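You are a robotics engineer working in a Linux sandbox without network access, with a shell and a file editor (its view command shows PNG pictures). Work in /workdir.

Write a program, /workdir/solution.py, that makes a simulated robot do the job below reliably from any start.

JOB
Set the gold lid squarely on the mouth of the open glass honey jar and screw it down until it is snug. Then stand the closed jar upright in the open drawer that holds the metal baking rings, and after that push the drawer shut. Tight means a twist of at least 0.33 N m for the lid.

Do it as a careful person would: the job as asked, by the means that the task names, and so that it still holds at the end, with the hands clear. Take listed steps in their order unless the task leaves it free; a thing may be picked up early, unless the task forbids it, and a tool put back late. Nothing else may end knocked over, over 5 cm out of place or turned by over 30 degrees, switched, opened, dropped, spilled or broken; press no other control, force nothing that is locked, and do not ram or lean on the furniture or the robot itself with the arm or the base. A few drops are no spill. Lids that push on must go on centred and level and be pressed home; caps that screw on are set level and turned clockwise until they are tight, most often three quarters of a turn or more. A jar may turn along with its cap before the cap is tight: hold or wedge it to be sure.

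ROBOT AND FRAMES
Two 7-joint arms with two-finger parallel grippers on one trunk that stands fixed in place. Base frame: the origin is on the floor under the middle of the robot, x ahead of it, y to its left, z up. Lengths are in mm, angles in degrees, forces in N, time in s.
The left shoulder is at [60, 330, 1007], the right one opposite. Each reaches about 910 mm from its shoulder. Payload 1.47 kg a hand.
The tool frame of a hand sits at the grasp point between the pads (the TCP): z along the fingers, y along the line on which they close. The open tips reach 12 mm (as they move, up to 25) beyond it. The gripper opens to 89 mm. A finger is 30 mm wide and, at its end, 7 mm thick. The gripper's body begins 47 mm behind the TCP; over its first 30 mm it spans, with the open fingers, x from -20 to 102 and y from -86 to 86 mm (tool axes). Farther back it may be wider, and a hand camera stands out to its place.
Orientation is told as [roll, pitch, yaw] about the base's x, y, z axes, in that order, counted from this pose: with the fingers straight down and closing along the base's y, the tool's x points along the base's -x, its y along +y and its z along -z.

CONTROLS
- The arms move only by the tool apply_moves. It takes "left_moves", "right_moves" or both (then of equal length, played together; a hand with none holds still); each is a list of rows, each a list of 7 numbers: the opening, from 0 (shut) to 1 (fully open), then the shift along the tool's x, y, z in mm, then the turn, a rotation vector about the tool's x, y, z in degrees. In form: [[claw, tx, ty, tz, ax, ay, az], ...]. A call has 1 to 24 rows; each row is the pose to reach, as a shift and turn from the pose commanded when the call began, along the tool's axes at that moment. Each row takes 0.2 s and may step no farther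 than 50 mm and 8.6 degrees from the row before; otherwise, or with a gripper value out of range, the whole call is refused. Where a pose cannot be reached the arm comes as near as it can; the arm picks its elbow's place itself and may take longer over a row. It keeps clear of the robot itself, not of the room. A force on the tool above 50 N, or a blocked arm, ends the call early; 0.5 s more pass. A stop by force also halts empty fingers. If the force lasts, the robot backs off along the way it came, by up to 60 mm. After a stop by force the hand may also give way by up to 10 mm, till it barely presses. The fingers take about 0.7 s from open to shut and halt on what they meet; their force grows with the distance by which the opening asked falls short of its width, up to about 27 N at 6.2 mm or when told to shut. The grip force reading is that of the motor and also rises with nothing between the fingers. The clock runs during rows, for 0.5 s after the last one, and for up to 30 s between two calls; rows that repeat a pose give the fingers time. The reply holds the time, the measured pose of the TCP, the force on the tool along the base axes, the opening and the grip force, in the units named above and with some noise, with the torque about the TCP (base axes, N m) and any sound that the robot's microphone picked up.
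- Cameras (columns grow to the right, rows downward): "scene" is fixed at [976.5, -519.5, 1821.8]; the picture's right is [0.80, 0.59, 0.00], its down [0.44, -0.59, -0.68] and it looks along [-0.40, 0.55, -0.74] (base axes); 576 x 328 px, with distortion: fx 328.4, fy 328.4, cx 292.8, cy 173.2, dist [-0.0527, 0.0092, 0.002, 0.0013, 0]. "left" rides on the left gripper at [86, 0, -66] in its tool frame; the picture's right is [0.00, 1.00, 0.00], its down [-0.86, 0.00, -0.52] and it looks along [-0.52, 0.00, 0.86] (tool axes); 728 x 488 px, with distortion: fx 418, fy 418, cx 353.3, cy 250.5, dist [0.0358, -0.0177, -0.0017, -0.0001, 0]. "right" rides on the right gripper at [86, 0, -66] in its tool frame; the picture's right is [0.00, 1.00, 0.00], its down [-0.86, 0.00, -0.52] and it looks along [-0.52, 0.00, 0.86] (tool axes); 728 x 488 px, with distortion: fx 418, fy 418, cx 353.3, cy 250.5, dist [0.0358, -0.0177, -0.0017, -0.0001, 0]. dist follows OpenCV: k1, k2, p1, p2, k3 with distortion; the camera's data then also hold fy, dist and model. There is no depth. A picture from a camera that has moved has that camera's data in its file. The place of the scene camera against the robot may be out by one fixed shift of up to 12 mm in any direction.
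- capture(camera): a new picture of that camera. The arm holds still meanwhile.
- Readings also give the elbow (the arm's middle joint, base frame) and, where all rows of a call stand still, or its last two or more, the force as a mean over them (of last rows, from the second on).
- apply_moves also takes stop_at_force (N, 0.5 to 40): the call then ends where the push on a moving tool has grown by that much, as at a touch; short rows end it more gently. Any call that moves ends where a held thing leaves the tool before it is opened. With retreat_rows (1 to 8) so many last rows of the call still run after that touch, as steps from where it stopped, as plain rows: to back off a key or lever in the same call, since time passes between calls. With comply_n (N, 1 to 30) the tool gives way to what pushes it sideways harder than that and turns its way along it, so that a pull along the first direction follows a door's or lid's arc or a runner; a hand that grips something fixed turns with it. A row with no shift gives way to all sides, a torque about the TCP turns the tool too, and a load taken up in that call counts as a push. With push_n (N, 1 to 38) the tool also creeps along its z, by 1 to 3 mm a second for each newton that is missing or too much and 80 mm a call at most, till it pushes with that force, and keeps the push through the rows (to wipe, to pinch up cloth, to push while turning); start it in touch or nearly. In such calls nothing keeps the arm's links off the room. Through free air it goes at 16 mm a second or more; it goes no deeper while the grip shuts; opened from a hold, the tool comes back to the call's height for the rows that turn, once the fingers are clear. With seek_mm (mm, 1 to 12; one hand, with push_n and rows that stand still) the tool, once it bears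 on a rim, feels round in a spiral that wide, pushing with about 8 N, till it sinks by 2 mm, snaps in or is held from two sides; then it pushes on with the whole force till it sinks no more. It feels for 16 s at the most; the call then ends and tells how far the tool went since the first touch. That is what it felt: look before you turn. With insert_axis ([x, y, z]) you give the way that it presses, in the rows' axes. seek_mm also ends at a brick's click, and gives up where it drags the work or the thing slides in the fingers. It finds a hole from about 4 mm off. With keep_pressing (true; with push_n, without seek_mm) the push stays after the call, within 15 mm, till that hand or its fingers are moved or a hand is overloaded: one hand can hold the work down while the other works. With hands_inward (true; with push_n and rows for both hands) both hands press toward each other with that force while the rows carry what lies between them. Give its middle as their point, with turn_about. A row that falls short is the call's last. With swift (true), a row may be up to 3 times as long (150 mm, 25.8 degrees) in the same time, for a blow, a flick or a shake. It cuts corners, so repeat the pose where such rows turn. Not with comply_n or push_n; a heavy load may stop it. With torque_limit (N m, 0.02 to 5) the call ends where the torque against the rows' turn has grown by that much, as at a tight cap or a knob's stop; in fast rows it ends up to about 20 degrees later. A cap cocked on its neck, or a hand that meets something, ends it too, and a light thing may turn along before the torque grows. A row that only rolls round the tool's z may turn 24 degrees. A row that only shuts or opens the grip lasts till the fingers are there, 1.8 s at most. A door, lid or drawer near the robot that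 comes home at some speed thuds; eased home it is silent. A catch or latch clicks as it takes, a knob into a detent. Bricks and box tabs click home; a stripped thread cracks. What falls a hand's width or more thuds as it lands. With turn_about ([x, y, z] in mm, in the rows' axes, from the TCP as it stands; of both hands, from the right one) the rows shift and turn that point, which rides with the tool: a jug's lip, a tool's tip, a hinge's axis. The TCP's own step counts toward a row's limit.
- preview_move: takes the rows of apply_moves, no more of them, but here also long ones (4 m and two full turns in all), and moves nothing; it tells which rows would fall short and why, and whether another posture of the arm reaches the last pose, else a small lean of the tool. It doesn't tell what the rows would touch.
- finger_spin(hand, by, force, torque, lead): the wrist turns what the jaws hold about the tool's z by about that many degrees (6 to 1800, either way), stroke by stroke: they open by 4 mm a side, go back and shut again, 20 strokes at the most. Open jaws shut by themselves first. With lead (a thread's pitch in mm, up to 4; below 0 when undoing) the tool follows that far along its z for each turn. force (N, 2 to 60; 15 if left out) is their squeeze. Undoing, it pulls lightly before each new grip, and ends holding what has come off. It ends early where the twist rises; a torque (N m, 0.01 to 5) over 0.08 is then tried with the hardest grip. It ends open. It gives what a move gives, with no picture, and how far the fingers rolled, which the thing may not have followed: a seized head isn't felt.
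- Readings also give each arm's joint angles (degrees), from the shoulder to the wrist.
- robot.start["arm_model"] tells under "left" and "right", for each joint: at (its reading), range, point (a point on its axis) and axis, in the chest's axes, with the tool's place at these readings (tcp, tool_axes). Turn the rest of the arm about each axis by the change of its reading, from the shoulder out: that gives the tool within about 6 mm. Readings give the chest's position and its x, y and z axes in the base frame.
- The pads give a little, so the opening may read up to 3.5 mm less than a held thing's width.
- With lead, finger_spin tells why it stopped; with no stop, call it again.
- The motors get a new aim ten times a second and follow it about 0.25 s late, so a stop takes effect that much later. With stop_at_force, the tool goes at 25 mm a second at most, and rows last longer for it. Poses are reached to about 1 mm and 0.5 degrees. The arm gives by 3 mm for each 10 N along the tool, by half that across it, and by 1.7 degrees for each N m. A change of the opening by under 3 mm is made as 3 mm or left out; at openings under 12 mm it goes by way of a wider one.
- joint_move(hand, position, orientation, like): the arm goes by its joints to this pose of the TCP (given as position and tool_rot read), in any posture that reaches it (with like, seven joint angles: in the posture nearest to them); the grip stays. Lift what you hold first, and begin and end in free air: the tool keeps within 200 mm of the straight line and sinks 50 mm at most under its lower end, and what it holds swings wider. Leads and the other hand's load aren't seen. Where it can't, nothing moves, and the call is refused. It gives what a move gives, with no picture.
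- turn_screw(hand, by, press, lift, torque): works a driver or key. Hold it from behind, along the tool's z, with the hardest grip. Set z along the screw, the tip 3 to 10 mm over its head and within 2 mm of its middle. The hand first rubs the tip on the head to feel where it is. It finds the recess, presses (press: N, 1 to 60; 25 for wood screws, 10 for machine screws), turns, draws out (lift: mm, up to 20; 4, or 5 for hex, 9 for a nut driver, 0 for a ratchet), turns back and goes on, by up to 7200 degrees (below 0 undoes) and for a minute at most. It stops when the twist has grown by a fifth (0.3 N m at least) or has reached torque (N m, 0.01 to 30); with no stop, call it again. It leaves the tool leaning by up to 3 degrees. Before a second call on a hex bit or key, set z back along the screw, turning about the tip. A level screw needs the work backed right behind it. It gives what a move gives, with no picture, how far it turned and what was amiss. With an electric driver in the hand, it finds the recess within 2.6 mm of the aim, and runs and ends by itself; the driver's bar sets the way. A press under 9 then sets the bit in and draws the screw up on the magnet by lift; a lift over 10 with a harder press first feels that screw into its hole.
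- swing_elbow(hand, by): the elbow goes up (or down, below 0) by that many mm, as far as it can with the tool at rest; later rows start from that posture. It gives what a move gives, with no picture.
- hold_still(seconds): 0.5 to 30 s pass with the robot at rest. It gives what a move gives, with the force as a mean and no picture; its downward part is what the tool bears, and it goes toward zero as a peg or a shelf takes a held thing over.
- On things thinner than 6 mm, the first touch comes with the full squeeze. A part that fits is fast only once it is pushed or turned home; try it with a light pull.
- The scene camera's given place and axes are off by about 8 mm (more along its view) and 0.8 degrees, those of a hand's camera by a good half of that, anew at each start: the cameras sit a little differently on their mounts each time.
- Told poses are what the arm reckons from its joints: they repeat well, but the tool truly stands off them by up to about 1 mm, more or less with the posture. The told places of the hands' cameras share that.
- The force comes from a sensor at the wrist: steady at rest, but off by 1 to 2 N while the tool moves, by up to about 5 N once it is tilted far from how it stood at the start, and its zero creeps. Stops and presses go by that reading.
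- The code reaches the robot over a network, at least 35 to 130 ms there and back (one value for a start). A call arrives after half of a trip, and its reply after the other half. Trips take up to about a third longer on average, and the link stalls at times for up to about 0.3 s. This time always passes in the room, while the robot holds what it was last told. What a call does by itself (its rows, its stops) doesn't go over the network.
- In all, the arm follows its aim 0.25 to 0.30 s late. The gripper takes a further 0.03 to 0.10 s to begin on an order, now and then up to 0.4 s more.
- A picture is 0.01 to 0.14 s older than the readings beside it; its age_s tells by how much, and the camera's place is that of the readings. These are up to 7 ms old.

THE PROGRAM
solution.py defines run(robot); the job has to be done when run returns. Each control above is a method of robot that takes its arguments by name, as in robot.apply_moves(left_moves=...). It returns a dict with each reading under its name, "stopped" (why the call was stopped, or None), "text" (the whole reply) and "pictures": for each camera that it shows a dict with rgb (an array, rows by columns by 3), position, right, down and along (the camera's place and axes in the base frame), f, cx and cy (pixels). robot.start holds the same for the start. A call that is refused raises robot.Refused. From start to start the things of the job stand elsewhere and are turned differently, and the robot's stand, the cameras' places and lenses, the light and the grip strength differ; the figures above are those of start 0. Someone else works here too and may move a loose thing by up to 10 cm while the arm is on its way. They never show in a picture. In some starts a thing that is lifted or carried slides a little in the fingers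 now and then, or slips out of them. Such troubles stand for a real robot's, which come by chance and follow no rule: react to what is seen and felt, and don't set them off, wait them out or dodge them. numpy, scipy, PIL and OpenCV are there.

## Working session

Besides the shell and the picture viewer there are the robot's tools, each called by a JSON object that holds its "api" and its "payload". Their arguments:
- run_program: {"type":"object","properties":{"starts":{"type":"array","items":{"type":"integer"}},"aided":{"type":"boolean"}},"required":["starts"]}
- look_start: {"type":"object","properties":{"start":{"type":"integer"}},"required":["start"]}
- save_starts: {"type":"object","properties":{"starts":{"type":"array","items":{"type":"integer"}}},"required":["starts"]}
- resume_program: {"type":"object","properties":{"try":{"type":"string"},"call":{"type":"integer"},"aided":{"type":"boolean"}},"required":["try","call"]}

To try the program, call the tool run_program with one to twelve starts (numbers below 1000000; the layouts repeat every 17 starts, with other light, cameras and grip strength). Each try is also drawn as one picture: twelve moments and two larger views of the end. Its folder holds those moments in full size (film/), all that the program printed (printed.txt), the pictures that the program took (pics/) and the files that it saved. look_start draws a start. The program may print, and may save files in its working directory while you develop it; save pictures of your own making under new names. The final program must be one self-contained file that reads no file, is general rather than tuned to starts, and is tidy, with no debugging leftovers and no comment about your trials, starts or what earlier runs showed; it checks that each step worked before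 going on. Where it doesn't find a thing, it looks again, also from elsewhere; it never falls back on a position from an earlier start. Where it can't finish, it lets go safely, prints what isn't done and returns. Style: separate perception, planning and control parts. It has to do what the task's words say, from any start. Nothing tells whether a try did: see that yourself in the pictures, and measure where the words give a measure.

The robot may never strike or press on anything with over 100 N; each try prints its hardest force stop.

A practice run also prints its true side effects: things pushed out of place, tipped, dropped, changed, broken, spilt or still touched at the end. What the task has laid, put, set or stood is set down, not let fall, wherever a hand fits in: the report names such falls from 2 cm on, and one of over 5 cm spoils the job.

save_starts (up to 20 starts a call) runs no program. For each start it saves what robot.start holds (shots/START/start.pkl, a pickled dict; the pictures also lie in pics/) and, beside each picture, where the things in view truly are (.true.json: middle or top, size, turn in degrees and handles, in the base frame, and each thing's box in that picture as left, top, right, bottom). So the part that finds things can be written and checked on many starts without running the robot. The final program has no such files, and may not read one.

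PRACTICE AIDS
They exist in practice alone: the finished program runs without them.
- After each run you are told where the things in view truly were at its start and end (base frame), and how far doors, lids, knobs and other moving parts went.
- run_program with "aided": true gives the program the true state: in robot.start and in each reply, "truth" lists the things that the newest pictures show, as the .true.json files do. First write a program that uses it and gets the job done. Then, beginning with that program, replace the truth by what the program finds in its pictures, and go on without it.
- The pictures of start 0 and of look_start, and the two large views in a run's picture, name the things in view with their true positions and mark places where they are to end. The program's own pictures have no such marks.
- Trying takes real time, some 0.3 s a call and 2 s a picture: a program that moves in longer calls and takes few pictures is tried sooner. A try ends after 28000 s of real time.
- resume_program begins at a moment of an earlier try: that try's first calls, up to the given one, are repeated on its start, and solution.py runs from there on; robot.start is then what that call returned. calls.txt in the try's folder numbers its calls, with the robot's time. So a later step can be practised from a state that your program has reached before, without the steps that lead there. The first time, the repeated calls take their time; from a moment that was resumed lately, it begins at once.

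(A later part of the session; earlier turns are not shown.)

```bash
cd /workdir && for s in 0 1 2 3 5 7 9 11; do echo "== $s"; grep -m1 -A8 '## reach jar' runs/009_start$s/log.txt | tail -7 | sed 's/ q\[.*\] *{/ {/; s/ q\[.*\] *$//; s/apply //; s/the force on the tool.*//' | cut -c1-110 | head -6; done
```

```text
== 0
17 t30.8 l p[643.0, 408.7, 1012.2] r[-0.2, 25.1, -172.0] F[-0.6, 0.2, 2.6] T-0.06 g54.2
18 t32.0 l p[642.4, 409.8, 1030.1] r[-0.1, 24.8, -172.4] F[-0.5, 0.1, -4.5] T-0.02 g53.4
19 t35.5 l p[400.9, 365.4, 1032.9] r[-0.2, 25.0, -173.8] F[-0.4, 0.6, -4.1] T-0.04 g53.4
20 t37.0 l p[401.5, 366.4, 1015.8] r[0.3, 25.3, -173.6] F[-0.4, 0.3, -4.4] T-0.02 g53.4 {'stop_at_force': 7.0}
21 t38.6 l p[401.7, 366.2, 1013.9] r[-0.1, 25.0, -173.8] F[-0.2, 0.3, -2.5] T0.0 g53.4 {'stop_at_force': 3.5} 
22 t39.8 l p[401.7, 366.2, 1013.9] r[-0.1, 25.0, -173.8] F[-0.7, 0.3, 0.2] T-0.03 g88.9
== 1
29 t52.0 r p[558.5, -130.7, 1010.8] r[0.1, 24.9, -158.5] F[0.3, -0.2, -0.4] T0.01 g56.3
30 t53.8 r p[557.5, -131.4, 1032.3] r[-0.2, 25.1, -158.1] F[0.2, -0.3, -5.1] T0.01 g52.9
31 t56.6 r p[591.6, -299.9, 1032.3] r[0.1, 24.9, -176.9] F[0.3, 0.2, -4.9] T-0.02 g52.9
32 t58.0 r p[592.2, -299.5, 1016.4] r[0.1, 24.9, -176.8] F[0.3, 0.1, -4.8] T-0.01 g52.9 {'stop_at_force': 7.0}
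33 t59.4 r p[592.6, -299.4, 1016.3] r[-0.2, 25.2, -177.0] F[0.4, -0.1, -2.6] T-0.01 g52.9 {'stop_at_force': 3.
34 t60.6 r p[592.6, -299.5, 1016.4] r[-0.3, 25.2, -177.0] F[0.4, 0.3, -0.3] T-0.02 g88.8
== 2
23 t39.4 l p[506.6, 299.0, 1013.3] r[-0.2, 25.0, 175.9] F[-1.6, 0.7, 3.1] T0.0 g54.0
24 t40.5 l p[507.2, 299.2, 1029.5] r[-0.2, 24.7, 175.9] F[-0.3, 0.4, -4.6] T-0.02 g53.6
25 t43.1 l p[613.5, 226.0, 1033.4] r[0.3, 25.4, 169.8] F[-0.2, 0.4, -5.0] T-0.02 g53.6
26 t44.5 l p[613.8, 225.4, 1015.9] r[-0.1, 24.7, 169.2] F[-0.3, 0.0, -5.0] T0.01 g53.6 {'stop_at_force': 7.0} 
27 t46.2 l p[613.7, 225.3, 1014.1] r[-0.1, 24.8, 169.1] F[0.0, 0.0, -3.0] T-0.03 g53.6 {'stop_at_force': 3.5} 
28 t47.4 l p[613.7, 225.3, 1014.1] r[-0.1, 24.8, 169.1] F[-0.3, 0.0, -0.4] T-0.01 g88.8
== 3
16 t30.4 l p[585.0, 241.9, 1012.8] r[0.4, 25.2, 170.8] F[-0.6, 1.0, 2.9] T-0.03 g53.6
17 t31.6 l p[585.0, 240.3, 1030.1] r[-0.1, 24.6, 170.6] F[0.2, 0.3, -5.0] T-0.02 g53.6
18 t35.2 l p[421.5, 421.2, 1032.1] r[0.2, 25.2, -165.8] F[0.1, 0.4, -4.6] T-0.03 g53.6
19 t36.7 l p[419.9, 420.6, 1016.0] r[-0.5, 24.9, -166.1] F[0.2, 0.1, -4.6] T-0.01 g53.6 {'stop_at_force': 7.0}
20 t38.4 l p[420.1, 420.8, 1014.0] r[0.3, 25.2, -165.8] F[0.2, 0.5, -2.9] T-0.01 g53.6 {'stop_at_force': 3.5} 
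21 t39.6 l p[420.1, 420.8, 1014.0] r[0.3, 25.2, -165.8] F[0.1, 0.0, 0.0] T0.0 g88.7
== 5
16 t33.1 l p[732.1, 380.3, 1014.0] r[0.1, 25.2, -175.7] F[-1.1, -0.5, 3.8] T0.03 g53.5
17 t34.3 l p[732.0, 380.2, 1028.8] r[0.0, 24.7, -175.7] F[0.3, -0.1, -4.5] T0.01 g53.5
18 t37.9 l p[490.3, 348.8, 1031.7] r[-0.1, 24.9, -177.2] F[0.3, -0.4, -4.4] T0.03 g53.5
19 t39.3 l p[490.2, 350.0, 1017.1] r[-0.1, 24.9, -177.2] F[0.3, -0.4, -4.3] T0.03 g53.5 {'stop_at_force': 7.0}
20 t41.1 l p[490.4, 349.9, 1013.8] r[-0.1, 24.8, -177.2] F[0.5, 0.0, -2.6] T-0.01 g53.5 {'stop_at_force': 3.5}
21 t42.3 l p[490.3, 350.0, 1013.8] r[0.3, 25.2, -177.5] F[-0.1, -0.6, 0.3] T0.04 g88.8
== 7
39 t66.2 l p[709.4, 210.4, 1010.3] r[-0.2, 25.1, 169.5] F[-0.5, -0.5, 0.3] T0.02 g55.9
40 t68.0 l p[708.8, 210.7, 1032.0] r[0.2, 25.0, 169.6] F[0.1, -0.2, -4.0] T0.01 g53.6
41 t70.2 l p[595.6, 174.2, 1032.9] r[0.0, 25.0, 163.7] F[0.0, -0.2, -3.9] T0.02 g53.6
42 t71.7 l p[594.5, 174.2, 1016.7] r[0.0, 25.0, 163.7] F[0.2, -0.2, -4.0] T0.02 g53.6 {'stop_at_force': 7.0} 
43 t73.5 l p[594.9, 174.4, 1013.9] r[-0.2, 25.1, 163.7] F[0.3, -0.4, -1.7] T0.03 g53.6 {'stop_at_force': 3.5} 
44 t74.8 l p[594.9, 174.4, 1014.0] r[-0.2, 25.1, 163.7] F[0.1, -0.4, 0.7] T0.04 g88.9
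== 9
20 t32.7 r p[722.5, 34.3, 1011.9] r[0.0, 44.9, -151.1] F[-1.0, 1.0, 3.4] T0.08 g55.1
21 t34.4 r p[723.3, 34.4, 1031.1] r[-0.1, 45.1, -151.4] F[0.1, -0.3, -3.4] T0.07 g51.6
22 t35.9 r p[664.5, 94.0, 1031.5] r[0.1, 44.8, -144.9] F[-0.1, -0.1, 1.0] T0.05 g0.0
## Trouble: the jar slipped out of the right hand.
23 t37.3 r p[664.2, 94.3, 1031.4] r[0.0, 44.9, -144.9] F[-0.6, 0.5, 1.7] T0.03 g88.8
24 t39.1 r p[606.3, 53.1, 1102.3] r[0.0, 44.9, -144.9] F[0.0, 0.0, 1.2] T0.03 g88.8
== 11
23 t40.7 l p[680.5, 253.5, 1010.8] r[0.1, 24.9, 172.9] F[0.1, 0.2, 0.4] T0.02 g55.6
24 t41.9 l p[679.6, 252.8, 1031.5] r[-0.2, 24.9, 173.0] F[0.1, 0.0, -4.7] T-0.01 g53.2
25 t44.1 l p[595.4, 174.1, 1033.2] r[0.1, 24.7, 163.9] F[-0.1, 0.5, -4.5] T-0.04 g53.2
26 t45.6 l p[595.7, 175.1, 1016.5] r[0.0, 25.3, 163.9] F[0.0, -0.1, -4.5] T0.01 g53.2 {'stop_at_force': 7.0} 
27 t47.3 l p[595.4, 175.0, 1014.6] r[0.1, 25.3, 163.9] F[-0.1, 0.2, -2.3] T-0.01 g53.2 {'stop_at_force': 3.5} 
28 t48.5 l p[595.4, 175.1, 1014.6] r[0.1, 25.3, 163.9] F[-0.1, 0.2, 0.2] T-0.01 g88.9
```

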